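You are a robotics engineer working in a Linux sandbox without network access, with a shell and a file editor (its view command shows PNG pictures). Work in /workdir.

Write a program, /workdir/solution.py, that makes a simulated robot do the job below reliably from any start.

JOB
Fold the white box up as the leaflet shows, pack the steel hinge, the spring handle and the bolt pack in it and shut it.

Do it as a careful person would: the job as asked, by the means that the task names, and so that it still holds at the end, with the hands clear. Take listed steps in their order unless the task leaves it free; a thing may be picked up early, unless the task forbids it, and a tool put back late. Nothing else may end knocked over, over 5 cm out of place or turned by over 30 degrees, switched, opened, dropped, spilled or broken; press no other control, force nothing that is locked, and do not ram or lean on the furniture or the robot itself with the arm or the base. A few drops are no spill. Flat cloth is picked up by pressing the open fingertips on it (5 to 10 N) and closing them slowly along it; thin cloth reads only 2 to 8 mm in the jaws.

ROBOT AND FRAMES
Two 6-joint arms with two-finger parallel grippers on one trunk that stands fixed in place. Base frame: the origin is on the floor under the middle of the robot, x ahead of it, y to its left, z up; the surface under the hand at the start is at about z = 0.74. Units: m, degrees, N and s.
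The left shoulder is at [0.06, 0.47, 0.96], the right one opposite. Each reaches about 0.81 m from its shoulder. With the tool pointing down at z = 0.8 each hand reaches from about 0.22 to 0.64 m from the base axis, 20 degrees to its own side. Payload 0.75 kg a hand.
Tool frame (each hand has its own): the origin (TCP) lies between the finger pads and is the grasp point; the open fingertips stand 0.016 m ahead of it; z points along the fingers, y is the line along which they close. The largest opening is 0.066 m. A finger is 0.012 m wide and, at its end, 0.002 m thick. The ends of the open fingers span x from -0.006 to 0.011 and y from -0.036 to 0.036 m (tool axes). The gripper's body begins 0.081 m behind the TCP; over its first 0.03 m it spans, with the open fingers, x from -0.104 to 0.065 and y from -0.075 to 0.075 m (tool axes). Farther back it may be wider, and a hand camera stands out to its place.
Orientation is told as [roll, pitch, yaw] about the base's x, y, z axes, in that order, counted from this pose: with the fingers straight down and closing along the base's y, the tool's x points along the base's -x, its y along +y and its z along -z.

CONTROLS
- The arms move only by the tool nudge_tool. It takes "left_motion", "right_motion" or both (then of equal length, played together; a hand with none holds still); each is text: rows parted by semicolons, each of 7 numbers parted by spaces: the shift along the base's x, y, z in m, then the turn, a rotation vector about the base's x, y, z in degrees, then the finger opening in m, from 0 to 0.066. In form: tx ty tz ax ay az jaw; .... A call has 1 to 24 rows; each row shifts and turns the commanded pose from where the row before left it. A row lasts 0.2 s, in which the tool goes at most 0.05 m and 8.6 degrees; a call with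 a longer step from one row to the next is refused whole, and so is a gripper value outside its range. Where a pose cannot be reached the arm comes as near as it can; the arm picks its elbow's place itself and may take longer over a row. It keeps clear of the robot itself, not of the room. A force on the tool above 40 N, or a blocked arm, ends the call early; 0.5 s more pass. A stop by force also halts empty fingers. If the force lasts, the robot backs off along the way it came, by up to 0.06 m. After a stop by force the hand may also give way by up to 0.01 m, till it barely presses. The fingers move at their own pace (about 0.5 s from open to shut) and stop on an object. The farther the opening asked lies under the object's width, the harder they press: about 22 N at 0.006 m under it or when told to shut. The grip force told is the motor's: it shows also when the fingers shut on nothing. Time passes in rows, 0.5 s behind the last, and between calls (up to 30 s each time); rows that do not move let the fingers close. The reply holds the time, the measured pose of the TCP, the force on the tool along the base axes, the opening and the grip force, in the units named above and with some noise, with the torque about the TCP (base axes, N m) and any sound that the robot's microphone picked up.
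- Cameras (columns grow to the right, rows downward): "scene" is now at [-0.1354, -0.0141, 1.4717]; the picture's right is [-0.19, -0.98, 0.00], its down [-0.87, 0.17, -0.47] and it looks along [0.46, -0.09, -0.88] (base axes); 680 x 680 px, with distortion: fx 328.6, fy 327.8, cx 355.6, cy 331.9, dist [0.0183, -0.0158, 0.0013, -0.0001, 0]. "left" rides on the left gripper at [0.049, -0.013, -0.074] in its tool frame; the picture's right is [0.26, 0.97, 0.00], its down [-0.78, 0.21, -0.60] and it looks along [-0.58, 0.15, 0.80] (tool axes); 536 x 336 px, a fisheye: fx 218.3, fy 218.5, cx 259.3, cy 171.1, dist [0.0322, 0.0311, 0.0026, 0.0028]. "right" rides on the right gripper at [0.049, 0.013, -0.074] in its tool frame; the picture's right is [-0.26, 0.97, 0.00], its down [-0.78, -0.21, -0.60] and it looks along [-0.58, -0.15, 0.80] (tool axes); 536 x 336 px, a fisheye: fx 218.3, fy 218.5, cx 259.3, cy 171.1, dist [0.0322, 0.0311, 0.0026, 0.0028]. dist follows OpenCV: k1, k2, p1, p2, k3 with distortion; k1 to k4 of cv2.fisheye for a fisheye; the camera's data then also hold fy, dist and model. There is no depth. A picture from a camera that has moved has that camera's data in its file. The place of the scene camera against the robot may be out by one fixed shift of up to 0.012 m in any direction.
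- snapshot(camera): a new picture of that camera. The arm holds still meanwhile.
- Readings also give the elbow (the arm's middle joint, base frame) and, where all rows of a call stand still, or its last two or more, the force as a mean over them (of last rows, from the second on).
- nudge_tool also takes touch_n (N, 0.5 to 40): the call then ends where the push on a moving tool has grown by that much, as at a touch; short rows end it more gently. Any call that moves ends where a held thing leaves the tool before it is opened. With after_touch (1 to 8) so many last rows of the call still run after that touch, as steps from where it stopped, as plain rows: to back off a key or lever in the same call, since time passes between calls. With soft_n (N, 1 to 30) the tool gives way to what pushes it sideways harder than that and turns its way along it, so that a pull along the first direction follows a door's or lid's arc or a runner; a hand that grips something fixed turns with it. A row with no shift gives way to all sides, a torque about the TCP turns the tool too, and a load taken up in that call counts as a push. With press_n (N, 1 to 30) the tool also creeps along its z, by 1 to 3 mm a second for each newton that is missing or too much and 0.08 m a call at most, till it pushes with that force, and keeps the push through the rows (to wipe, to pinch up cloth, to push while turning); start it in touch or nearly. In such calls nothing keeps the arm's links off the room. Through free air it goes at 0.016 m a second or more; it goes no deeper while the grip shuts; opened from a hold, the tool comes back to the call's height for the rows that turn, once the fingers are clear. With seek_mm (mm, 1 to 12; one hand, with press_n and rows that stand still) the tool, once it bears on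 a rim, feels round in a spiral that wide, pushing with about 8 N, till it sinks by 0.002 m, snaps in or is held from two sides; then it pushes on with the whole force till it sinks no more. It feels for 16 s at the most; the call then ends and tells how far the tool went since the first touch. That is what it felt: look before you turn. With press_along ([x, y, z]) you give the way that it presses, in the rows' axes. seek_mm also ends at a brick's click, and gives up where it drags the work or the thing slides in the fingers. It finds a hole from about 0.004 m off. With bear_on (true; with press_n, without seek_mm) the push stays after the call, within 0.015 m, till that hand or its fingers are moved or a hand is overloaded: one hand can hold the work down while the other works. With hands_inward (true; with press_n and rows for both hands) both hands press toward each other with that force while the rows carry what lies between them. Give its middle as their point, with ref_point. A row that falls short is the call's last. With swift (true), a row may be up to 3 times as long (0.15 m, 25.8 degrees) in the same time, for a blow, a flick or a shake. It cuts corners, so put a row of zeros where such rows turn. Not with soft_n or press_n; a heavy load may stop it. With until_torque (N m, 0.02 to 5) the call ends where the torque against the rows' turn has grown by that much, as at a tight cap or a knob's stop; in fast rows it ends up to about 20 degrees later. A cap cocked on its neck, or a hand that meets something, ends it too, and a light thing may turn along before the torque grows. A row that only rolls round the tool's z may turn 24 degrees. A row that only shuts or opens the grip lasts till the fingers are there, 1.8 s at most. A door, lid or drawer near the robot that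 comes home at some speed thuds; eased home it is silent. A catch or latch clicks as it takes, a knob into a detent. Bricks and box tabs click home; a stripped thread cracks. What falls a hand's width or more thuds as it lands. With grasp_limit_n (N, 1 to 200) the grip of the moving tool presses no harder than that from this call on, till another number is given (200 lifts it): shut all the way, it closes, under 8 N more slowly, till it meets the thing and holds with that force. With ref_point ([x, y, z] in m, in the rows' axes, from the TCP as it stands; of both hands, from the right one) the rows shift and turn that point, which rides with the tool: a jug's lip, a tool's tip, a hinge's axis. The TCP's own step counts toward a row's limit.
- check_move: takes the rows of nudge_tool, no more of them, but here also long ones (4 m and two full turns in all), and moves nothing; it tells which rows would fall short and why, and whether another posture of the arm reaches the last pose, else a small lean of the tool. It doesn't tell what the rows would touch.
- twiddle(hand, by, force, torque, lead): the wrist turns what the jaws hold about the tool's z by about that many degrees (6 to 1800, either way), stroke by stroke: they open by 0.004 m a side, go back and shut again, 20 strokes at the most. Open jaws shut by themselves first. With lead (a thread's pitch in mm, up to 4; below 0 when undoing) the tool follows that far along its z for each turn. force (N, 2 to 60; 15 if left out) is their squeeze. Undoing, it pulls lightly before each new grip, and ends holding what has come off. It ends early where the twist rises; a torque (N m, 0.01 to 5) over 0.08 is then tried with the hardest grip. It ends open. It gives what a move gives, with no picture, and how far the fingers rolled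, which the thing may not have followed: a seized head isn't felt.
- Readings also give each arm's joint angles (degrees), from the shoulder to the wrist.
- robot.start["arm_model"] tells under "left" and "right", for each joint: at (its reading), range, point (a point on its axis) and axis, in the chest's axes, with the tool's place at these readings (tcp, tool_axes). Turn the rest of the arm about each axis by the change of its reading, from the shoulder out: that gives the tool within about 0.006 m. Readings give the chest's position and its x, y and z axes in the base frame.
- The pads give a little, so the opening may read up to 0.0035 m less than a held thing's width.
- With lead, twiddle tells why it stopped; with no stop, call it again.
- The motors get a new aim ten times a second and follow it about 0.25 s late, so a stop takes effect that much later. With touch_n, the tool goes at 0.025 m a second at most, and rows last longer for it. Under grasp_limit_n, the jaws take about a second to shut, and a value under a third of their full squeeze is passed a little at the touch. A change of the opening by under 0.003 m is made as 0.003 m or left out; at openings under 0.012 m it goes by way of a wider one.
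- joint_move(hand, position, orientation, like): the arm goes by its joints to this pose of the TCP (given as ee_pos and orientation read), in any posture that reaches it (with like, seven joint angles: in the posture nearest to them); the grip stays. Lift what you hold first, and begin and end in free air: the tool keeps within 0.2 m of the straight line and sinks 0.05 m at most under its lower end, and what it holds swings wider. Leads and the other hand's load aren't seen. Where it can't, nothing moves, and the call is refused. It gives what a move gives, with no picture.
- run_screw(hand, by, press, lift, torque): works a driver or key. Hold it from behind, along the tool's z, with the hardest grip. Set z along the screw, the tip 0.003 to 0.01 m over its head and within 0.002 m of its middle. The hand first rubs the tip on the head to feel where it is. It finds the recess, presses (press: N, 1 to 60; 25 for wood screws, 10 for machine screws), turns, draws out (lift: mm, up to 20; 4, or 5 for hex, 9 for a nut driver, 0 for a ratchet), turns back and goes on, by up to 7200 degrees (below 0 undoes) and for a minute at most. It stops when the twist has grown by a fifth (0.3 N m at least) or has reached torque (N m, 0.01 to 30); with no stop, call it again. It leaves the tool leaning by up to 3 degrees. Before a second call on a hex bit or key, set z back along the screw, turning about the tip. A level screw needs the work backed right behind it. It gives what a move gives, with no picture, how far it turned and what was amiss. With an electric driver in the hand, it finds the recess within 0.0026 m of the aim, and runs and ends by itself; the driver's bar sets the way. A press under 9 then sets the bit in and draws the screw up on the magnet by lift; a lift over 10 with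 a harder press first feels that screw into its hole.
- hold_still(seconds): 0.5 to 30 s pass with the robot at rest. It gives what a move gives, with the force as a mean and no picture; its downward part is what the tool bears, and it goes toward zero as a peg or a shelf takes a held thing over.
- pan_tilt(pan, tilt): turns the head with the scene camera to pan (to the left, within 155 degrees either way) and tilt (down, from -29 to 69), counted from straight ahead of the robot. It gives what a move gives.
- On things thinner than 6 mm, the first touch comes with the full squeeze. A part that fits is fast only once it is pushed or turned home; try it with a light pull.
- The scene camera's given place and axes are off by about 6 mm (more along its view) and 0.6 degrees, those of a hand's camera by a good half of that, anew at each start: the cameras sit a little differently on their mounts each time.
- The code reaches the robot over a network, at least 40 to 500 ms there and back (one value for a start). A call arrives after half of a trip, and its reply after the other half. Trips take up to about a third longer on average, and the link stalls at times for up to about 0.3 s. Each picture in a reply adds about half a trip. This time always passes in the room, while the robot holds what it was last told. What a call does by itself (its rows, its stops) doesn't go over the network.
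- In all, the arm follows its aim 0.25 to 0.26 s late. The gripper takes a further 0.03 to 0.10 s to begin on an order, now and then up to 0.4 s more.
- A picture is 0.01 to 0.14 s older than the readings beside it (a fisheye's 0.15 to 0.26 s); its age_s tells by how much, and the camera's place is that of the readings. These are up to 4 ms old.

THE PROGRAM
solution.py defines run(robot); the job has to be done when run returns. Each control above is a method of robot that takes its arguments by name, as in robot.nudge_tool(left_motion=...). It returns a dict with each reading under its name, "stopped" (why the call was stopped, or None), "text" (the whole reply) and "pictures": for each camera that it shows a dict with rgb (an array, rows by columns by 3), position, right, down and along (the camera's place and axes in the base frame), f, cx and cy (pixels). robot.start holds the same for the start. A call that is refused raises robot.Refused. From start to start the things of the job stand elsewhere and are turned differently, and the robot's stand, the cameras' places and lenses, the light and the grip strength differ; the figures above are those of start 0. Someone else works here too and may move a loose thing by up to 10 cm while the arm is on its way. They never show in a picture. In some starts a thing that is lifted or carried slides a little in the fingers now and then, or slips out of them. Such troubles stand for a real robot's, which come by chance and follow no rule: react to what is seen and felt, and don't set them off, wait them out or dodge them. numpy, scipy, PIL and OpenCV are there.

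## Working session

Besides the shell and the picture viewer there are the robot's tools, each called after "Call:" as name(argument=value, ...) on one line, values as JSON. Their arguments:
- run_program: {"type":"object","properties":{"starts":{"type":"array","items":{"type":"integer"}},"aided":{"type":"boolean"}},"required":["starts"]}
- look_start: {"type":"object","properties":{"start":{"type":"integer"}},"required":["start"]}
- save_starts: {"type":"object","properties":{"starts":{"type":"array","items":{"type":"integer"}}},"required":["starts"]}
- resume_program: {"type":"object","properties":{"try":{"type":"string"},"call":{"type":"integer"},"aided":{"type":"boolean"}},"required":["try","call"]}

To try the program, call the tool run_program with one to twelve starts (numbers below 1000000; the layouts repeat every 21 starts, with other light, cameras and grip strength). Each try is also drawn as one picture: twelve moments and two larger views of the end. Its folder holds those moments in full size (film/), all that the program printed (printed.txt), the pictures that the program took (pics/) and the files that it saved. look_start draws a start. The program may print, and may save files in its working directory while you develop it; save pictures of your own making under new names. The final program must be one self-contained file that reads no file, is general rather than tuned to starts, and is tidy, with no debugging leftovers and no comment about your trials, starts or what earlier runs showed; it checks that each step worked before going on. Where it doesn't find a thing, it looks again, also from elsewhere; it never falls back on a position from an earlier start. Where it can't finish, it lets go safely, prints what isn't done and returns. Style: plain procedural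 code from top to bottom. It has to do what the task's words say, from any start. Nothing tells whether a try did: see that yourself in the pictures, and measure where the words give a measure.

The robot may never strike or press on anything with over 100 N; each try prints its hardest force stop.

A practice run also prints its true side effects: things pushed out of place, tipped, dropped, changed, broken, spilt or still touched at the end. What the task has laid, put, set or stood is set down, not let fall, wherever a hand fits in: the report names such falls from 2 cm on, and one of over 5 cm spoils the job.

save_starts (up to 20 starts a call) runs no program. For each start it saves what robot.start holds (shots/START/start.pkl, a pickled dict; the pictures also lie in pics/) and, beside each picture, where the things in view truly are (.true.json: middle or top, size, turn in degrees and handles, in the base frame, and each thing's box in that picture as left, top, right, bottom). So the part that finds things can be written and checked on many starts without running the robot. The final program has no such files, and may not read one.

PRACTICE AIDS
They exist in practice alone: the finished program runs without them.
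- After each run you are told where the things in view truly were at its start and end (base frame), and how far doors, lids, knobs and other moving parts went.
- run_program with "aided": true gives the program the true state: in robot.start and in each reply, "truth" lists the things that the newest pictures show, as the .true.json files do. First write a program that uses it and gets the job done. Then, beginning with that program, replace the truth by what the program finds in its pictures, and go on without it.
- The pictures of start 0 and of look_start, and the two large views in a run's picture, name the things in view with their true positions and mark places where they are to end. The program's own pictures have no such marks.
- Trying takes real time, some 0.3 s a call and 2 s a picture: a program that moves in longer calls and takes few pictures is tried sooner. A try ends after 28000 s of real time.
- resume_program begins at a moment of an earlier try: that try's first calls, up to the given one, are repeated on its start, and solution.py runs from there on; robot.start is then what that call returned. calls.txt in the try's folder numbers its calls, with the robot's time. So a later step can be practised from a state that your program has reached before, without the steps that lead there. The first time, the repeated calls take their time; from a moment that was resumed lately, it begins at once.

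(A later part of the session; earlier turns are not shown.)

```bash
cd /workdir/dev; cat c_job.py
```

```text
# ---------------------------------------------------------------- looking

STANDBY = {'left': tips_at(np.array([0.30, 0.31, 0.96]), tool_axes(-33, 10, 57), OPEN),
           'right': tips_at(np.array([0.30, -0.39, 0.98]), tool_axes(18, 15, 108), OPEN)}

# Survey views: the place on the blank to look at, then which way, how far and how rolled the hand leans.
FIRST_SURVEY = {'left': [((110, 0), 0, 30, 0), ((110, 0), -25, 35, -35), ((110, 0), 20, 35, 40), ((130, 30), -10, 20, 10)],
                'right': [((60, 0), 0, 30, 0), ((60, 0), -20, 20, -50), ((60, 0), 0, 5, -90), ((80, 0), 30, 20, 50)]}
SECOND_SURVEY = {'left': [((60, 0), 20, 30, -20), ((60, 20), 0, 0, -45), ((60, 20), 0, 12, 45), ((100, 0), -50, 45, 45),
                          ((40, -30), -35, 30, 105), ((40, 0), 0, 0, 125)],
                 'right': [((0, -60), 50, 42, 10), ((20, -60), -45, 38, 0), ((20, -30), 0, 28, -90), ((-60, -40), 0, 0, -125),
                           ((-60, -20), 0, 5, 20), ((-60, -30), 0, 0, 130)]}


def room(hand, pose, points=()):
    """How far (mm) the hand stays from the robot's deck, from the leaflet behind the table and from given points."""
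    middles, radii = balls(hand, inverse(hand, *pose[:2]), pose[2])
    along, across = table_place(middles)
    gaps = [np.hypot(np.maximum(middles[:, 0] - DECK_FRONT, 0), np.maximum(middles[:, 2] - DECK_TOP, 0)),
            np.where(along < 0.42, 0.9 * (0.63 + 0.45 * (middles[:, 2] - TABLE) - across), 1),
            np.where(radii > 0.0165, middles[:, 2] - TABLE, 1)]
    if len(points):
        gaps.append(cdist(middles, points).min(1))
    return 1000 * (np.min(gaps, 0) - radii).min()


def viewpoint(hand, target, side, lean, roll, height=0.12):
    """A pose from which the hand's camera sees the target, drawn back as far as the arm's reach needs."""
    toward = heading_of(target - SHOULDER[hand])
    axes = tool_axes(toward + side, lean, toward + 90 + roll)
    tcp, _, _ = tips_at(target - axes[:, 2] * height / cos(lean), axes, OPEN)
    wrist = tcp - WRIST * axes[:, 2] - SHOULDER[hand]
    return tcp - unit(wrist * (1, 1, 0)) * max(np.linalg.norm(wrist) - 0.57, 0) * 1.1, axes, OPEN


def view_from(hand, pose):
    go(**{hand: pose})
    wait(0.5)
    return take(hand)


def stand_by(*hands):
    go(**{hand: STANDBY[hand] for hand in hands})


def let_go():
    """Open both hands, draw them back along their fingers, raise them and put them out of the way."""
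    S['anchored'] = False
    for hand in HANDS:
        take_stock(hand)
        tcp, axes, jaw = S['aim'][hand]
        if np.linalg.norm(tcp - STANDBY[hand][0]) > 0.05:
            jaw = min(OPEN, max(jaw, opening(hand) + 15))
            back = tcp - 0.06 * axes[:, 2]
            high = back + UP * np.clip(TABLE + 0.12 - back[2], 0, 0.12)
            for pose in ((tcp, axes, jaw), (back, axes, jaw), (high, axes, jaw)):
                try:
                    move_hand(hand, pose, step=12, rest=1)
                except RuntimeError as trouble:
                    print('While drawing back:', trouble)
        settle(hand)
        stand_by(hand)


def views_of(target):
    """Views of a place: from the head, again with the arms out of the way, then from each hand in turn."""
    yield take('scene')
    let_go()
    yield take('scene')
    for hand in HANDS:
        view = view_from(hand, viewpoint(hand, target, 0, 25, 0, 0.26))
        stand_by(hand)
        yield view


def look(*scans, turn=30):
    """Find the box anew. Each scan gives ranges for some folds; their angles are measured together."""
    unsure = hanging_on(name for scan in scans for name in scan)
    sure = [number for number in NUMBER.values() if number not in unsure]
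    for view in views_of(S['box'][0]):
        guesses = [S['box']] + [seek_box(view, S['box'], 150, turn, rim_share) for rim_share in (0.4, 0.15)]
        box, _, _, share = max((fit_box(view, guess, sure) for guess in guesses), key=lambda fit: fit[3])
        if share > 0.45:
            S['box'] = box
            for scan in scans:
                S['folds'].update(scan_folds(view, scan))
            return view
    raise RuntimeError('the box was not found')


def approach(**poses):
    """Bring the hands near their work, and make sure that the box still lies where it did."""
    go(**poses)
    view = take('scene')
    frames = panel_frames(level_frame(S['box']), S['folds'])
    (panels, *_), sought = match_outline(view, frames, ALL_PANELS, 3)
    if sought > 30 and len(panels) < 0.4 * sought:
        raise RuntimeError('the box has been moved')


def offset_from(box):
    """How far the box lies from that place: in mm along and across the table, and in degrees."""
    return np.r_[1000 * np.array(table_place(S['box'][0] - box[0])), wrap(S['box'][1] - box[1])]


def survey(aims):
    """Picture the flat blank from several postures of each arm, and calibrate if it lay still meanwhile."""
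    view = look()
    before, seen = S['box'], [(view, match_blank(view))]
    for hand in HANDS:
        for (x, y), side, lean, roll in aims[hand]:
            pose = viewpoint(hand, box_point((x, y, 0)), side, lean, roll)
            if ease(hand, pose) > 0 and room(hand, pose) > 10:
                view = view_from(hand, pose)
                seen.append((view, match_blank(view)))
        stand_by(hand)
    look()
    seen = [(view, matches) for view, matches in seen if matches]
    cameras = [view['camera'] for view, _ in seen]
    if np.abs(offset_from(before)).max() > 2.5 or 'scene' not in cameras or min(map(cameras.count, HANDS)) < 2:
        return False
    S['surveys'].append((before, seen))
    calibrate()
    for hand in HANDS:
        settle(hand)
    return True


def first_survey():
    stand_by(*HANDS)
    look(turn=90)
    return survey(FIRST_SURVEY)


def second_survey():
    return survey(SECOND_SURVEY)


# ---------------------------------------------------------------- carrying the parts

# For each grip: its width, the widest opening before it (mm), and how far askew (degrees) the fingers may close.
GRIPS = {'spring handle': (22, OPEN, 40), 'steel hinge': (16, 44, 30), 'bolt pack': (40, OPEN, 20), 'leaves': (46, OPEN, 10)}
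LEANS, MOST_TILT = range(0, 53, 4), 28


def find_part(name, *views):
    """Where a part lies, on the table or on the card, in these views or else in new ones."""
    for view in chain(views, views_of(S['parts'].get(name, (on_table(0.38, 0.4),))[0])):
        place = seek_part(view, name, on_table(0.3, 0.42), 300)
        if place:
            S['parts'][name] = place
            return place
    raise RuntimeError(f'the {name} was not found')


def grip_for(name):
    """Where its knuckle gave no hold, the hinge may lie upturned; then it is taken by its leaves."""
    missed = sum(np.linalg.norm(place - S['parts'][name][0]) < 0.03 for place in S['missed'])
    return GRIPS['leaves' if name == 'steel hinge' and missed % 2 else name]


def grip(middle, heading, lean, jaw, height=0, back=0):
    """The hand round a part that lies along a heading, leaning that way; so many mm higher and farther back."""
    axes = rz(heading) @ ry(-lean) @ FINGERS_DOWN
    tcp = middle - axes @ (0.004, 0, 0.006)
    lowest = min((axes @ (x, 0, TIP))[2] for x in (-0.001, 0.009))
    tcp[2] = TABLE - lowest + (height + 1) / 1000
    return tcp - back / 1000 * axes[:, 2], axes, jaw


def box_edges(box):
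    return placed(panel_frames(level_frame(box), S['folds']), EDGE_PANEL, EDGE_POINT)


def plan_carry(name, goals):
    """The best hand, turn against the part, leans at both ends and goal for carrying it, and the least room (mm) left."""
    def margin(hand, place, lean, jaw):
        low, middle, high = (grip(*place, lean, jaw, height) for height in (0, 20, 80))
        least = min(ease(hand, low), ease(hand, high), 15)
        return least if least < -20 else min(least, room(hand, low, points) + 4, room(hand, middle, points) + 4)

    (middle, heading), (width, _, askew) = S['parts'][name], grip_for(name)
    others = [part_corners(other, place) for other, place in S['parts'].items() if other != name]
    points = np.concatenate([box_edges(S['box'])] + others)
    points = points[points[:, 2] > TABLE + 0.02]
    turns = [flip + skew for flip in (0, 180) for skew in range(-40, 41, 10) if abs(skew) <= askew]
    plans = []
    for hand in HANDS:
        ends = [(margin(hand, goal, lean, width + 6), rank, lean, goal) for rank, goal in enumerate(goals[hand]) for lean in LEANS]
        for turn, lean in product(turns, LEANS):
            first = margin(hand, (middle, heading + turn), lean, min(OPEN, width + 24))
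            for last, rank, end_lean, goal in ends if first > -30 else ():
                if 0 <= lean - end_lean <= MOST_TILT:
                    cost = 0.1 * lean + 0.25 * (lean - end_lean) + 0.3 * abs(wrap(turn, 180)) + 0.5 * rank
                    plans.append((min(first, last) + (first + last) / 2 - cost, hand, turn, (lean, end_lean), goal, min(first, last)))
    return max(plans, key=lambda plan: plan[0], default=(0, None, 0, None, None, -np.inf))[1:]


def carry_part(name, hand, turn, leans, goal, floor, over):
    """Pick a part up, carry it so many mm over the table and set it down on a floor of that height.

    Where the hand leans less at the goal, the part's far end comes down first, and the part swivels between the pads.
    """
    def holding():
        return width - 8 < opening(hand) < width + 20

    (width, widest, _), (middle, heading), (lean, end_lean) = grip_for(name), S['parts'][name], leans
    above = grip(middle, heading + turn, lean, OPEN, 25, 95)
    seen = seek_part(view_from(hand, above), name, middle, 20)
    if seen and np.linalg.norm(seen[0] - middle) < 0.02 and abs(wrap(seen[1] - heading, 180)) < 15:
        middle, heading = seen[0], heading + wrap(seen[1] - heading, 180)
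    else:
        stand_by(hand)
        if np.linalg.norm(find_part(name)[0] - middle) > 0.005:
            return
        go(**{hand: above})
    source, dip = (middle, heading + turn), PARTS[name][0] / 2 * sin(lean - end_lean)
    jaw = min(widest, width + 26 + abs(wrap(turn, 180)) / 2)
    feel_down(hand, [grip(*source, lean, jaw, 13, back) for back in (50, 0)])
    set_jaw(hand, 0)
    low, height = actual(hand)[0][2], over + dip
    if holding():
        lift_off(hand, 20 * UP)
    if holding():
        move_hand(hand, grip(*source, lean, 0, height), step=15)
        height += height - 1000 * (actual(hand)[0][2] - low)
        move_hand(hand, grip(*source, lean, 0, height), step=15)
        go(**{hand: grip(*goal, end_lean, 0, height)})
        S['parts'][name] = goal
    else:
        S['missed'].append(middle)
        goal, end_lean = source, lean
    if opening(hand) > 1.5:
        feel_down(hand, [grip(*goal, end_lean, 0, floor + 13)], 2 + dip / 6)
    set_jaw(hand, min(OPEN, max(width, opening(hand)) + 10))
    tcp, axes, jaw = S['aim'][hand]
    back = 0.04 * axes[:, 2]
    move_hand(hand, [(tcp + 0.03 * UP - back / 4, axes, jaw), (tcp + 0.08 * UP - back, axes, jaw)], step=15)
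    settle(hand)
    stand_by(hand)


def work_places():
    """Where the box is to lie: for its first side, for its second, and for all the rest."""
    return [(on_table(along, S['edge'] + across), heading)
            for along, across, heading in ((0.26, 0.058, 51), (0.31, 0.072, 48), (0.275, 0.068, 78))]


def blend(a, b, part):
    return a[0] + (b[0] - a[0]) * part, a[1] + (b[1] - a[1]) * part


def swept_by_work():
    """Points of the table that the blank will pass over, or the hand that lifts its far side."""
    stops = [S['box']] + work_places()
    points = [box_edges(blend(a, b, part))[::2] for a, b in zip(stops, stops[1:]) for part in np.linspace(0, 1, 7)]
    reach = np.stack(np.broadcast_arrays(*np.mgrid[-110:30:15, -235:-140:15], 0), -1).reshape(-1, 3)
    return np.concatenate(points + [stops[1][0] + reach @ rz(stops[1][1]).T / 1000])


def clearance(name, middles, headings, tree):
    """How far (mm) a part at each of these places would lie from the nearest of the points."""
    length, width = PARTS[name][:2]
    axis = np.stack([cos(headings), sin(headings)], -1) * (length - 0.6 * width) / 2000
    return 1000 * np.min([tree.query(middles[..., :2] + k * axis)[0] for k in (-1, -0.5, 0, 0.5, 1)], 0) - width / 2


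def free_places(name, view, swept, enough):
    """For each hand, the free places on the table where it best reaches the part again; enough mm of room will do."""
    table = on_table(*np.mgrid[0.05:0.8:0.005, 0.15:0.7:0.005])
    taken = sample(~(view['wood'] & view['clear']), project(view, table)) > 0.7
    taken &= np.linalg.norm(table - S['parts'][name][0], axis=-1) > 0.065
    along, across = table_place(table)
    taken |= (along < 0.13) | (along > S['end']) | (across < S['edge']) | (across > 0.64)
    tree = cKDTree(np.r_[table[taken], swept][:, :2])
    spots, places = table[::2, ::2][~taken[::2, ::2]], {hand: [] for hand in HANDS}
    for hand in HANDS:
        away = (spots - SHOULDER[hand])[:, :2]
        headings = heading_of(away.T)
        free = clearance(name, spots, headings, tree)
        worth = np.minimum(free, enough) - 150 * np.maximum(np.linalg.norm(away, axis=1) - 0.58, 0)
        worth[free < 14] = -np.inf
        while worth.max() > -np.inf and len(places[hand]) < 6:
            best = worth.argmax()
            places[hand] += [(spots[best], headings[best] + turn) for turn in (0, 180)]
            worth[np.linalg.norm(spots - spots[best], axis=1) < 0.045] = -np.inf
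    return places


def clear_the_way():
    """Set aside those parts that lie where the box is to be folded."""
    for _ in range(10):
        view = look()
        measure_table(view)
        swept = swept_by_work()
        tree = cKDTree(swept[:, :2])
        in_way = [name for name in PARTS if clearance(name, *find_part(name, view), tree) < 12]
        if not in_way:
            return True
        plans = [(name, *plan_carry(name, free_places(name, view, swept, 32))) for name in in_way]
        *plan, least = max(plans, key=lambda plan: min(plan[-1], 5))
        if least < -5:
            raise RuntimeError(f'the {plan[0]} is out of reach')
        carry_part(*plan, 0, 30)
    return False
```

```bash
cd /workdir/dev; cat d_fold.py z_run.py
```

```text
# ---------------------------------------------------------------- bringing the blank to the table's edge

# Degrees by which the fingertip turns in a slot before it takes the blank along.
TWIST_PLAY = 14


def tow_once(goal):
    """Put a fingertip in the far slot and draw the blank toward the goal."""
    def finger(x, y, z, twist=0):
        lean = np.clip(200 * (np.linalg.norm((S['box'][0] - SHOULDER['right'])[:2]) - 0.43), 12, 30)
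        return at(x, y, z, (lean, 0), twist, 30, -1)

    start, path, press = S['box'], [], dict(press_n=3, press_along=DOWN)
    play = np.clip(in_box_axes(goal[0] + rz(goal[1]) @ (0.075, -0.05, 0))[1] + 50, -11, 11)
    twist = -TWIST_PLAY if np.linalg.norm(goal[0] - start[0]) > 0.06 else np.clip(2 * (goal[1] - start[1]), -TWIST_PLAY, TWIST_PLAY)
    approach(right=finger(62, -50, 40))
    move(right=finger(62, -50, 5), step=10)
    move(right=finger(62, -50, 5), rest=3, **press)
    move(right=finger(86, -50, 5), step=4, **press)
    for part in np.linspace(0, 1, 9)[1:]:
        S['box'] = blend(start, goal, part)
        path.append(finger(86 - 8 * part, -50 + play * min(1, 3 * part), 5, twist * min(1, 2 * part)))
    move(right=path, step=7, turn=3, **press)
    lag = (path[-1][0] - actual('right')[0]) * (1, 1, 0)
    move(right=(path[-1][0] + lag,) + path[-1][1:], step=4, **press)
    move(right=path[-1], step=4, **press)
    lift_off('right', (-10, 0, 45))
    stand_by('right')


def overhang(x=65, y=118):
    """How far (mm) a spot, as a rule that where the near side is pressed down, lies beyond the table's edge."""
    return 1000 * (S['edge'] - table_place(box_point((x, y, 0)))[1])


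def tow():
    """Bring the flat blank to the table's edge, so that its near side overhangs."""
    goal = work_places()[0]
    for _ in range(5):
        look()
        along, _, turn = offset_from(goal)
        if abs(along) < 24 and -13 < turn < 18 and 48 < overhang() < 84:
            return True
        tow_once(goal)
    return False


# ---------------------------------------------------------------- sides and ears

# Card springs back to about two thirds of its deepest bend, if that is kept up for so many seconds.
CREASE_TIME = 8
ANY_FOLD = np.arange(0, 121, 4)


def bend_of(name):
    """A panel's measured fold; a slight one can't be told from none."""
    return S['folds'][name] * (S['folds'][name] > 25)


def standing(*names):
    """Look whether these panels stand up."""
    look(*({name: ANY_FOLD} for name in names))
    return all(S['folds'][name] > 55 for name in names)


def on_far_side(angle, jaw=0, out=19, finger=0, lean=20):
    """The hand round the far side when that stands at an angle, so many mm from its crease."""
    upright = at(-35, -86.5, 1.5 + out, (lean, 0), 90, jaw, finger)
    return swung(upright, (0, -86.5, 1.5), (-1, 0, 0), angle - 90)


def pinch_far_side(angle, out=19):
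    approach(right=on_far_side(angle, 50, 90))
    move(right=on_far_side(angle, 50, out), step=15)
    set_jaw('right', 0)


def slide_by_far_side(goal, out=19):
    start, path = S['box'], []
    for part in np.linspace(0, 1, 6):
        S['box'] = blend(start, goal, part)
        path.append(shifted(on_far_side(85, 0, out), UP))
    move(right=path, step=10, turn=4)
    set_jaw('right', 30)
    move(right=on_far_side(85, 30, 90), step=20)
    stand_by('right')


def bring_to(goal, out=19):
    """Slide the box to a place by its standing far side, pinched so many mm from its crease."""
    for _ in range(4):
        if (np.abs(offset_from(goal)) < (15, 9, 6)).all():
            return
        pinch_far_side(85, out)
        slide_by_far_side(goal, out)
        look({'far side': ANY_FOLD})
    raise RuntimeError('the box does not come to its place')


def raise_far_side():
    """Tip the blank over the table's edge, so that a finger gets under the far side, and fold that up."""
    def thumb(z):
        return at(65, 118 + min(z, 0) / 6, z, (-15, -10), 90)

    def under(jaw, out=19):
        return shifted(on_far_side(42, jaw, out, -1, max(20, S['box'][1] - 36)), (0, -12, 3))

    if standing('far side'):
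        return True
    if S['folds']['far side'] > 25:
        pinch_far_side(45)
    elif tow():
        approach(left=thumb(60), right=under(OPEN, 85))
        move(left=thumb(12), step=15)
        move(left=thumb(1 + 57 * overhang() / overhang(-35, -139.5)), step=5)
        move(right=under(OPEN), step=10)
        move(left=[thumb(0), thumb(12)], step=6)
        move(left=thumb(90), step=20)
        move(right=[under(jaw) for jaw in (54, 42, 30, 18, 0)], step=5, rest=3)
    else:
        return False
    move(right=[on_far_side(angle) for angle in (*range(55, 136, 10), *range(125, 84, -10))], step=10, turn=6)
    slide_by_far_side(work_places()[1])
    stand_by('left')
    return standing('far side')


def crease_side(finger, first):
    """Push a side over with a fingertip, from a first angle to well past upright, and let it come back."""
    move(left=[finger(angle) for angle in (*range(first, 141, 10), 148)], step=10)
    wait(CREASE_TIME)
    move(left=[finger(angle) for angle in range(140, 69, -10)] + [shifted(finger(70), 45 * UP)], step=12)


def raise_near_side():
    """Hook the near side up where it overhangs, then crease the far one as deeply."""
    def near(angle):
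        return at(42, 86.5 + 42 * cos(angle), 1.5 + 42 * sin(angle), (-28, -25 + max(angle, 0) / 10), 90, 40, 1)

    def far(angle):
        return at(42, -86.5 - 44 * cos(angle), 1.5 + 44 * sin(angle), (-26, -40 + angle / 6), 95)

    if standing('near side', 'far side'):
        return True
    bring_to(work_places()[1])
    holding, outside = at(-25, -3, 6, (24, 5), 10), shifted(near(-20), (0, 34, 0))
    approach(left=shifted(outside, 95 * UP), right=shifted(holding, 85 * UP))
    move(left=outside, step=20)
    hold_down('right', holding, 10)
    crease_side(near, -20)
    go(left=shifted(far(60), (0, -22, 50)))
    move(left=shifted(far(60), (0, -22, 5)), step=15)
    crease_side(far, 60)
    lift_off('right', 80 * UP)
    stand_by(*HANDS)
    return standing('near side', 'far side')


def fold_ear(hand, side, end):
    """Pinch an ear from above and swing it in, well past its place; a back one farther, lest it jam the back wall."""
    sx, sy = ENDS[end], SIDES[side]
    radius, last = (27, 149) if end == 'front' else (36, 156)

    def pinch(angle, jaw=0, z=30):
        flat = at(sx * (78.3 + radius), sy * 86.5, z, (0, 0), 270 if (side, end) == ('far', 'front') else 90, jaw)
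        return swung(swung(flat, (sx * 78.3, sy * 86.5, 0), (0, 0, -sx * sy), angle), (0, sy * 86.5, 1.5), (sy, 0, 0), -3)

    first = bend_of(f'{side} {end} ear')
    go(**{hand: pinch(first, 50, 85)})
    move_hand(hand, pinch(first, 50), step=15)
    set_jaw(hand, 0)
    move_hand(hand, [pinch(angle) for angle in np.linspace(first, last, 12)], step=10)
    wait(CREASE_TIME)
    move_hand(hand, [pinch(angle) for angle in np.linspace(last, 85, 5)], step=10)
    set_jaw(hand, 25)
    move_hand(hand, pinch(85, 25, 90), step=20)


def fold_ears(end, hand, helper, holding):
    ears = {side: f'{side} {end} ear' for side in SIDES}
    if standing(*ears.values()):
        return True
    bring_to(work_places()[2])
    approach(**{helper: shifted(holding(), 85 * UP)})
    hold_down(helper, holding(), 6)
    for side, ear in ears.items():
        if S['folds'][ear] <= 55:
            fold_ear(hand, side, end)
    lift_off(helper, 90 * UP)
    stand_by(*HANDS)
    return standing(*ears.values())


def fold_front_ears():
    return fold_ears('front', 'left', 'right', lambda: at(-150, -10, 6, (10, 0), 90))


def fold_back_ears():
    return fold_ears('back', 'right', 'left', lambda: at(115, -40, 6, (-20, 0), 0))


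# ---------------------------------------------------------------- the front wall

def on_floor():
    return at(-50, -4, 6, (28, 8), -10)


def astride_front(z, lean, jaw):
    return at(78, 8, z, (lean, -5), 0, jaw)


def inner_finger(x, z, jaw, lean):
    return at(x, 12, z, (lean, -8), 0, jaw, -1)


def measure_front():
    """Find which shape the front has: flat, creased, half raised, or rolled up."""
    view = look({'front wall': (0,)})
    shapes = [(0, 0, 0), (0, 22, 3), (0, 42, 5), (0, 55, 8), (90, 80, 100)]
    shapes += [(wall, *rest) for wall in (34, 42, 50) for rest in ((0, 0), (30, 5), (55, 8), (52, 54))]
    shapes = [dict(zip(('front wall', 'wall top', 'inner wall'), shape)) for shape in shapes]
    S['folds'].update(max(shapes, key=lambda shape: edge_evidence(view, {**S['folds'], **shape})))
    return S['folds']['front wall'], S['folds']['wall top']


def hook_up(holding, crease, radius, last):
    """Hook a panel up where it overhangs and crease it, while the other hand holds the card down behind it."""
    def hook(angle, out=0):
        lean = -50 + 0.1 * max(angle, 0), 5 - 0.17 * angle
        return at(crease + radius * cos(angle) + out, 40 - 0.2 * angle, 3 + radius * sin(angle), lean, 0)

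    bring_to(work_places()[2])
    outside = at(228, 45, -28, (-50, 8), 0)
    approach(left=shifted(outside, 120 * UP), right=shifted(holding(), 85 * UP))
    hold_down('right', holding(), 12)
    move(left=outside, step=20)
    move(left=[hook(angle) for angle in (-40, -20, 0, 10)], step=8)
    move(left=[hook(angle) for angle in np.linspace(20, last, 9)], step=8)
    wait(CREASE_TIME)
    move(left=[hook(0.8 * last), hook(0.6 * last, 5), hook(0.5 * last, 50), shifted(hook(last, 100), 70 * UP)], step=12)
    lift_off('right', 80 * UP)
    stand_by(*HANDS)


def crease_inner_wall():
    """Crease the inner wall beforehand, so that rolling it doesn't drive the front wall in between the sides."""
    if measure_front()[1] < 40:
        hook_up(lambda: at(105, -2, 6, (38, 0), 0), 134, 45, 108)
    return measure_front()[1] >= 40


def raise_front_wall():
    if S['folds']['front wall'] == 0:
        hook_up(lambda: at(15, -4, 6, (30, 8), -10), 83, 44, 88)
    return measure_front()[0] > 0


def tabs_clicked():
    return ' '.join(S['heard']).count('click') >= 2


def squeeze_front():
    """Squeeze both front walls together, and roll the hand so that it draws the inner one down till its tabs click."""
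    for lean in (10, 2, 10, -2, 2):
        move(left=[astride_front(18, lean, 28), astride_front(18, lean, 0)], step=5, turn=4, rest=6)
        if opening('left') < 6:
            break
        for more in (8, 16):
            if not tabs_clicked():
                move(left=astride_front(17, lean + more, 0), turn=4, rest=2)
        if tabs_clicked():
            break
    set_jaw('left', 34)
    move(left=[astride_front(25, 0, 34), astride_front(110, -10, 50)], step=15)


def roll_front():
    """Stand the front wall up with the outer finger, while the inner one takes the inner wall over the ears and down."""
    rolled = measure_front()[0] > 80
    if not rolled:
        bring_to(work_places()[2])
    approach(left=astride_front(90, -10, 40) if rolled else inner_finger(175, 135, 60, -47), right=shifted(on_floor(), 85 * UP))
    hold_down('right', on_floor(), 10)
    if not rolled:
        move(left=[inner_finger(x, 88, 60, -47) for x in (170, 110)], step=20)
        servo('left', [inner_finger(*place) for place in (
            (80, 88, 60, -47), (58, 88, 60, -47), (47, 87, 60, -47), (46, 84, 58, -45), (46, 75, 55, -38), (43, 64, 54, -28),
            (42, 54, 53, -20), (44, 44, 50, -13), (49, 34, 44, -6), (55, 26, 37, 0), (60, 21, 31, 4))])
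    squeeze_front()
    lift_off('right', 80 * UP)
    stand_by(*HANDS)
    if measure_front()[0] < 80 or not tabs_clicked():
        return False
    S['folds'].update({'near side': 89, 'far side': 89, 'near front ear': 90, 'far front ear': 90})
    return True


# ---------------------------------------------------------------- lid, wings and flap

LID_SCAN = {'back wall': np.arange(0, 97, 4), 'lid': np.arange(0, 33, 4)}


def measure_lid(*scans):
    """Measure the open lid, and first put the tray back in its place should it have strayed."""
    view = look(LID_SCAN, *scans)
    if S['anchored'] or (np.abs(offset_from(work_places()[2])) < (45, 28, 15)).all():
        return view
    bring_to(work_places()[2], 34)
    return look(LID_SCAN, *scans)


def on_front_wall(jaw=0, z=12):
    return at(78, -10, z, (0, -12), 0, jaw)


def anchor():
    """Hold the tray by its front wall with the left hand."""
    if not S['anchored']:
        approach(left=on_front_wall(40, 80))
        move(left=on_front_wall(40), step=15)
        set_jaw('left', 0)
        S['anchored'] = True


def lid_axes(wall, lid):
    """The lid's crease, the way along the lid and its inward normal, with the back wall and the lid at these angles."""
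    crease = np.array([-81.5 - 53 * cos(wall), 0, 1.5 + 53 * sin(wall)])
    return crease, np.array([-cos(wall + lid), 0, sin(wall + lid)]), np.array([sin(wall + lid), 0, cos(wall + lid)])


def raise_back_wall():
    """Tip the tray so that a finger gets under the flap, and fold the back wall and the lid up with it."""
    def finger(x, z, lean=45):
        return at(x, -40, z, (lean, 12), 90)

    def arc(angle, radius):
        return finger(-81.5 - radius * cos(angle), radius * sin(angle))

    def tipped(angle):
        return swung(on_front_wall(), (81.5, 0, 0), (0, 1, 0), angle)

    measure_lid()
    anchor()
    go(right=finger(-375, 90))
    move(right=finger(-360, 20), step=15)
    move(left=[tipped(5), tipped(11)], turn=3)
    move(right=finger(-305, 20), step=15)
    move(left=[tipped(8), tipped(4), tipped(0), on_front_wall(z=10)], right=[arc(angle, 222) for angle in (10, 15, 20, 25)], step=15)
    move(right=[arc(angle, 222 - angle / 5) for angle in range(35, 96, 10)], step=20)
    move(right=[finger(-40, 198), finger(-12, 188)], step=15)
    wait(CREASE_TIME)
    move(right=[finger(-80, 205), finger(-150, 200), finger(-230, 185), finger(-300, 200, 35)], step=20)
    stand_by('right')
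    look({'back wall': np.arange(0, 61, 4), 'lid': np.arange(0, 111, 5)})
    return S['folds']['back wall'] > 25


def crease_wing(side):
    """Pinch a wing from the lid's free end, lift the lid by it to where the wrist turns well, and bend the wing in."""
    def pinch(lid, angle, jaw=0, back=0):
        _, along, inward = lid_axes(*lifted)
        out = np.array([0, SIDES[side] * cos(angle), 0]) + inward * sin(angle)
        crease, way, _ = lid_axes(*lid)
        return pointing(crease + (112 + back) * way + (0, SIDES[side] * 82.5, 0) + 27 * out, -along, np.cross(along, out), jaw)

    resting, lifted, first = (S['folds']['back wall'], S['folds']['lid']), (50, 14), bend_of(side + ' wing')
    go(right=pinch(resting, first, 60, 105))
    move(right=pinch(resting, first, 60), step=15)
    set_jaw('right', 0)
    move(right=[pinch(lifted, angle) for angle in np.linspace(first, 115, 10)], step=10)
    wait(CREASE_TIME)
    move(right=[pinch(lifted, angle) for angle in np.linspace(115, 60, 5)] + [pinch(resting, 60)], step=10)
    set_jaw('right', 25)
    move(right=pinch(resting, 60, 25, 105), step=20)


def crease_wings():
    wings = [side + ' wing' for side in SIDES]
    measure_lid(*({wing: ANY_FOLD} for wing in wings))
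    anchor()
    for side in ('far', 'near'):
        if S['folds'][side + ' wing'] < 35:
            crease_wing(side)
    stand_by('right')
    S['folds'].update(dict.fromkeys(wings, 60))
    look(LID_SCAN, *({wing: ANY_FOLD} for wing in wings))
    return all(S['folds'][wing] >= 35 for wing in wings)


def crease_flap():
    """Bend the flap in, and the lid back meanwhile, so that the hand stays clear of the tray."""
    def pinch(lowered, angle, jaw=0, back=0):
        crease, along, inward = lid_axes(S['folds']['back wall'] - 18 * lowered, S['folds']['lid'] - 12 * lowered)
        out = along * cos(angle) + inward * sin(angle)
        way = -out * cos(20) + (0, sin(20), 0)
        return pointing(crease + 153 * along + 18 * out - back * way, way, np.cross((0, 1, 0), out), jaw)

    measure_lid({'flap': ANY_FOLD})
    anchor()
    first = bend_of('flap')
    go(right=pinch(0, first, 60, 60))
    move(right=pinch(0, first, 60), step=15)
    set_jaw('right', 0)
    move(right=[pinch(part, first + (100 - first) * part) for part in np.linspace(0, 1, 11)], step=10)
    wait(CREASE_TIME)
    move(right=[pinch(1 - part, 100 - 45 * part) for part in np.linspace(0, 1, 6)], step=10)
    set_jaw('right', 30)
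    move(right=pinch(0, 55, 30, 50), step=20)
    set_jaw('left', 30)
    move(left=on_front_wall(30, 90), step=15)
    S['anchored'] = False
    stand_by(*HANDS)
    S['folds']['flap'] = 54
    look(LID_SCAN, {'flap': ANY_FOLD})
    return S['folds']['flap'] >= 35


# ---------------------------------------------------------------- packing

def footprint(name, place):
    return cv2.convexHull(np.float32(1000 * part_corners(name, place)[:, :2]))


def free_slots(name):
    """Places in the tray for a part: the handle along the back wall, the others side by side before it."""
    if name == 'spring handle':
        slots = [(-34, y, turn) for y in (0, -10, -19, 15) for turn in (90, 270)]
    else:
        aside = 35 if grip_for(name)[0] < 30 else 27
        slots = [(21, y, turn) for y in (-aside, aside) for turn in (0, 180)]
    slots = [(box_point((x, y, 0)), S['box'][1] + turn) for x, y, turn in slots]
    others = [footprint(other, place) for other, place in S['parts'].items() if other != name]
    overlaps = [sum(cv2.intersectConvexConvex(footprint(name, slot), other)[0] for other in others) for slot in slots]
    return [slot for slot, area in zip(slots, overlaps) if area < min(overlaps) + 150]


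def in_tray(name):
    x, y, _ = in_box_axes(part_corners(name, S['parts'][name])).T
    return -82 < x.min() and x.max() < 68 and np.abs(y).max() < 76


def pack():
    """Set the parts in the tray one by one, until all are seen to lie there."""
    for _ in range(7):
        view = measure_lid()
        for name in PARTS:
            find_part(name, view)
        packed = [name for name in PARTS if in_tray(name)]
        if len(packed) == len(PARTS):
            return True
        plans = [(name, *plan_carry(name, dict.fromkeys(HANDS, free_slots(name)))) for name in PARTS if name not in packed]
        *plan, least = max(plans, key=lambda plan: min(plan[-1], 1))
        if least < -8:
            raise RuntimeError(f'the {plan[0]} is out of reach')
        carry_part(*plan, 3, 68)
    return False


# ---------------------------------------------------------------- shutting

def behind_lid(wall, lid, out, inside=-1.5, lean=45):
    """The shut fingers so many mm out from the lid's crease and inside of its plane."""
    crease, along, inward = lid_axes(wall, lid)
    x, _, z = crease + out * along + inside * inward
    return at(x, -25, z, (lean, 12), -90)


def on_wing(side, wall, lid, out, away=0):
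    """The open jaws astride the lid's side edge: one finger behind the lid, the other so many mm outside the wing."""
    crease, along, inward = lid_axes(wall, lid)
    sy = SIDES[side]
    outward, slant = np.array([0, sy, 0]), min(68, 186 - wall - lid) if side == 'near' else 126 - wall - lid
    across, deep = outward * cos(22) + inward * sin(22), inward * cos(22) - outward * sin(22)
    depth = (OPEN * sin(22) - 1.5 - away) / cos(22) - 6 * sin(slant)
    point = crease + (105 + 5 * sy) * along + (82.5 + out) * outward + depth * deep - OPEN / 2 * across
    return pointing(point, cos(slant) * deep - sin(slant) * along, across, OPEN)


def on_flap(lid, out, jaw, depth, away=0):
    """One fingertip on the lid so many mm from its crease, the other at that depth outside the flap."""
    crease, along, inward = lid_axes(90, lid)
    tilt = np.degrees(np.arcsin(depth / jaw))
    across, deep = along * cos(tilt) + inward * sin(tilt), inward * cos(tilt) - along * sin(tilt)
    point = crease + (0, 10, 0) + out * along - (1.5 + away) * inward + jaw / 2 * across
    return pointing(point, cos(15) * deep - (0, sin(15), 0), across, jaw)


def lid_slope():
    return 180 - S['folds']['back wall'] - S['folds']['lid']


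def tucked_in(*names):
    """Measure the lowered lid, and whether these of its flap and wings hang inside the tray or stick out over it."""
    view = look({'back wall': (88, 84), 'lid': np.arange(30, 97, 3), 'flap': (94, 66, 54, 40)})
    resting = min(72, 18 + 5 * lid_slope())
    for name in names:
        S['folds'][name] = 92
        outside = scan_folds(view, {name: resting - np.array((0, 9, 18)) if name == 'flap' else (40, 25)})
        if edge_evidence(view, {**S['folds'], **outside}) > edge_evidence(view, S['folds']) + 10:
            S['folds'].update(outside)
    return all(S['folds'][name] > 90 for name in names)


def tuck_wings():
    """Lift the lid from behind, squeeze both wings in by its corners and lower it till they are between the sides."""
    def both(*places):
        return {'left': [on_wing('near', *place) for place in places], 'right': [on_wing('far', *place) for place in places]}

    look(LID_SCAN)
    approach(left=on_wing('near', 88, 18, 125, 25), right=behind_lid(25, 10, 225, 30, 52))
    move(right=[behind_lid(25, 10, 205, -35, 52), behind_lid(25, 10, 135, -25, 52)], step=20)
    move(right=[behind_lid(wall, 12, 135, -10, 52) for wall in (45, 60, 75)], step=20)
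    move(right=[behind_lid(88, 15, 125), behind_lid(92, 22, 115)], step=20)
    wait(CREASE_TIME / 2)
    move(right=behind_lid(75, 14, 115, -25), step=20)
    go(right=on_wing('far', 75, 14, 35, 25))
    move(right=[on_wing('far', 75, 14, 35), on_wing('far', 88, 18, 35)], step=15)
    move(left=on_wing('near', 88, 18, 35, 25), step=20)
    for place in (88, 18, 35), (88, 18, 5), (88, 18, -22), (91, 26, -22), (91, 34, -22), (91, 42, -22), (91, 52, -20), (91, 62, -10):
        move(**both(place), step=10)
    move(**both((91, 62, 20, 5), (91, 62, 30, 40), (91, 62, 50, 80)), step=12)
    stand_by(*HANDS)
    S['folds'].update({'near wing': 90, 'far wing': 90, 'near back ear': 90, 'far back ear': 90})
    look({'back wall': np.arange(24, 93, 4), 'lid': np.arange(0, 81, 4)})
    return lid_slope() < 45


def tuck_flap():
    """Squeeze the flap in by the lid's front edge and lower it behind the front wall; the other hand backs the box."""
    def backing(x, z=22):
        return at(x, -10, z, (30, 15), -90)

    tucked_in('flap')
    first = np.clip(87 - lid_slope(), 56, 74)
    approach(left=on_flap(first, 146, OPEN, 40, 50), right=backing(-125, 70))
    move(left=on_flap(first, 146, OPEN, 40, 14), right=[backing(-110), backing(-88)], step=12)
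    for lid, *place, x in ((60, 142, OPEN, 41, -86), (60, 118, OPEN, 41, -84), (61, 102, 58, 37, -81), (62, 104, 46, 29, -79),
                           (65, 104, 41, 23, -77), (71, 104, 41, 23, -77), (78, 104, 41, 23, -77), (85, 104, 41, 22, -77),
                           (85, 103, OPEN, 17, -88)):
        move(left=on_flap(max(lid, first), *place), right=backing(x), step=8, turn=5, rest=1)
    move(left=on_flap(88, 106, OPEN, 8), right=backing(-120, 60), step=12, turn=4)
    move(left=on_flap(88, 120, OPEN, 8, 70), right=backing(-150, 120), step=15)
    stand_by(*HANDS)
    return tucked_in('flap') and lid_slope() < 16


def press_lid():
    def finger(z):
        return at(45, 0, z, (-10, -15), 0)

    approach(left=finger(110))
    move(left=[finger(80), finger(55)], step=8)
    wait(CREASE_TIME)
    move(left=finger(120), step=15)
    stand_by('left')
    return tucked_in('flap', 'near wing', 'far wing') and lid_slope() < 4

# ---------------------------------------------------------------- the job

STEPS = [('measure the blank', first_survey), ('clear the way', clear_the_way), ('bring the blank to the edge', tow),
         ('measure the blank there', second_survey), ('raise the far side', raise_far_side),
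         ('raise the near side', raise_near_side), ('fold the front ears in', fold_front_ears),
         ('fold the back ears in', fold_back_ears), ('crease the inner wall', crease_inner_wall),
         ('raise the front wall', raise_front_wall), ('roll the inner wall over', roll_front),
         ('raise the back wall', raise_back_wall), ('fold the wings', crease_wings), ('fold the flap', crease_flap),
         ('pack the parts', pack), ('tuck the wings in', tuck_wings),
         ('tuck the flap in', tuck_flap), ('press the lid shut', press_lid)]


def given_place(picture):
    u, _, v = np.linalg.svd([picture['right'], picture['down'], picture['along']])
    return u @ v, np.array(picture['position'], float)


def begin(robot):
    S.clear()
    S.update(robot=robot, reply=robot.start, heard=[], told={}, aim={}, way={}, wood={}, parts={}, missed=[], surveys=[],
             errors={'left': np.zeros(16), 'right': np.zeros(16), 'scene': np.zeros(6)},
             mount={'scene': given_place(robot.start['pictures']['scene'])},
             box=(on_table(0.1, 0.4), 45.0), folds=dict.fromkeys(PANELS, 0.0), end=0.64, anchored=False)
    for hand in HANDS:
        (tcp, tool), (axes, eye) = reading(hand), given_place(robot.start['pictures'][hand])
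        S['mount'][hand] = axes @ tool, (eye - tcp) @ tool
        S['aim'][hand] = tcp, tool, OPEN
    for hand in HANDS:
        settle(hand)


def carry_out(task, step):
    """Try a step until its own check says that it has worked."""
    for _ in range(3):
        try:
            if step():
                return True
            print(f'It did not yet work to {task}.')
        except (RuntimeError, S['robot'].Refused) as trouble:
            print(f'Trouble while trying to {task}: {trouble}')
        let_go()
    return False


def run(robot):
    begin(robot)
    for number, (task, step) in enumerate(STEPS):
        if not carry_out(task, step):
            print('Not done:', '; '.join(task for task, _ in STEPS[number:]))
            return
    print('The box is folded, packed and shut.')
```

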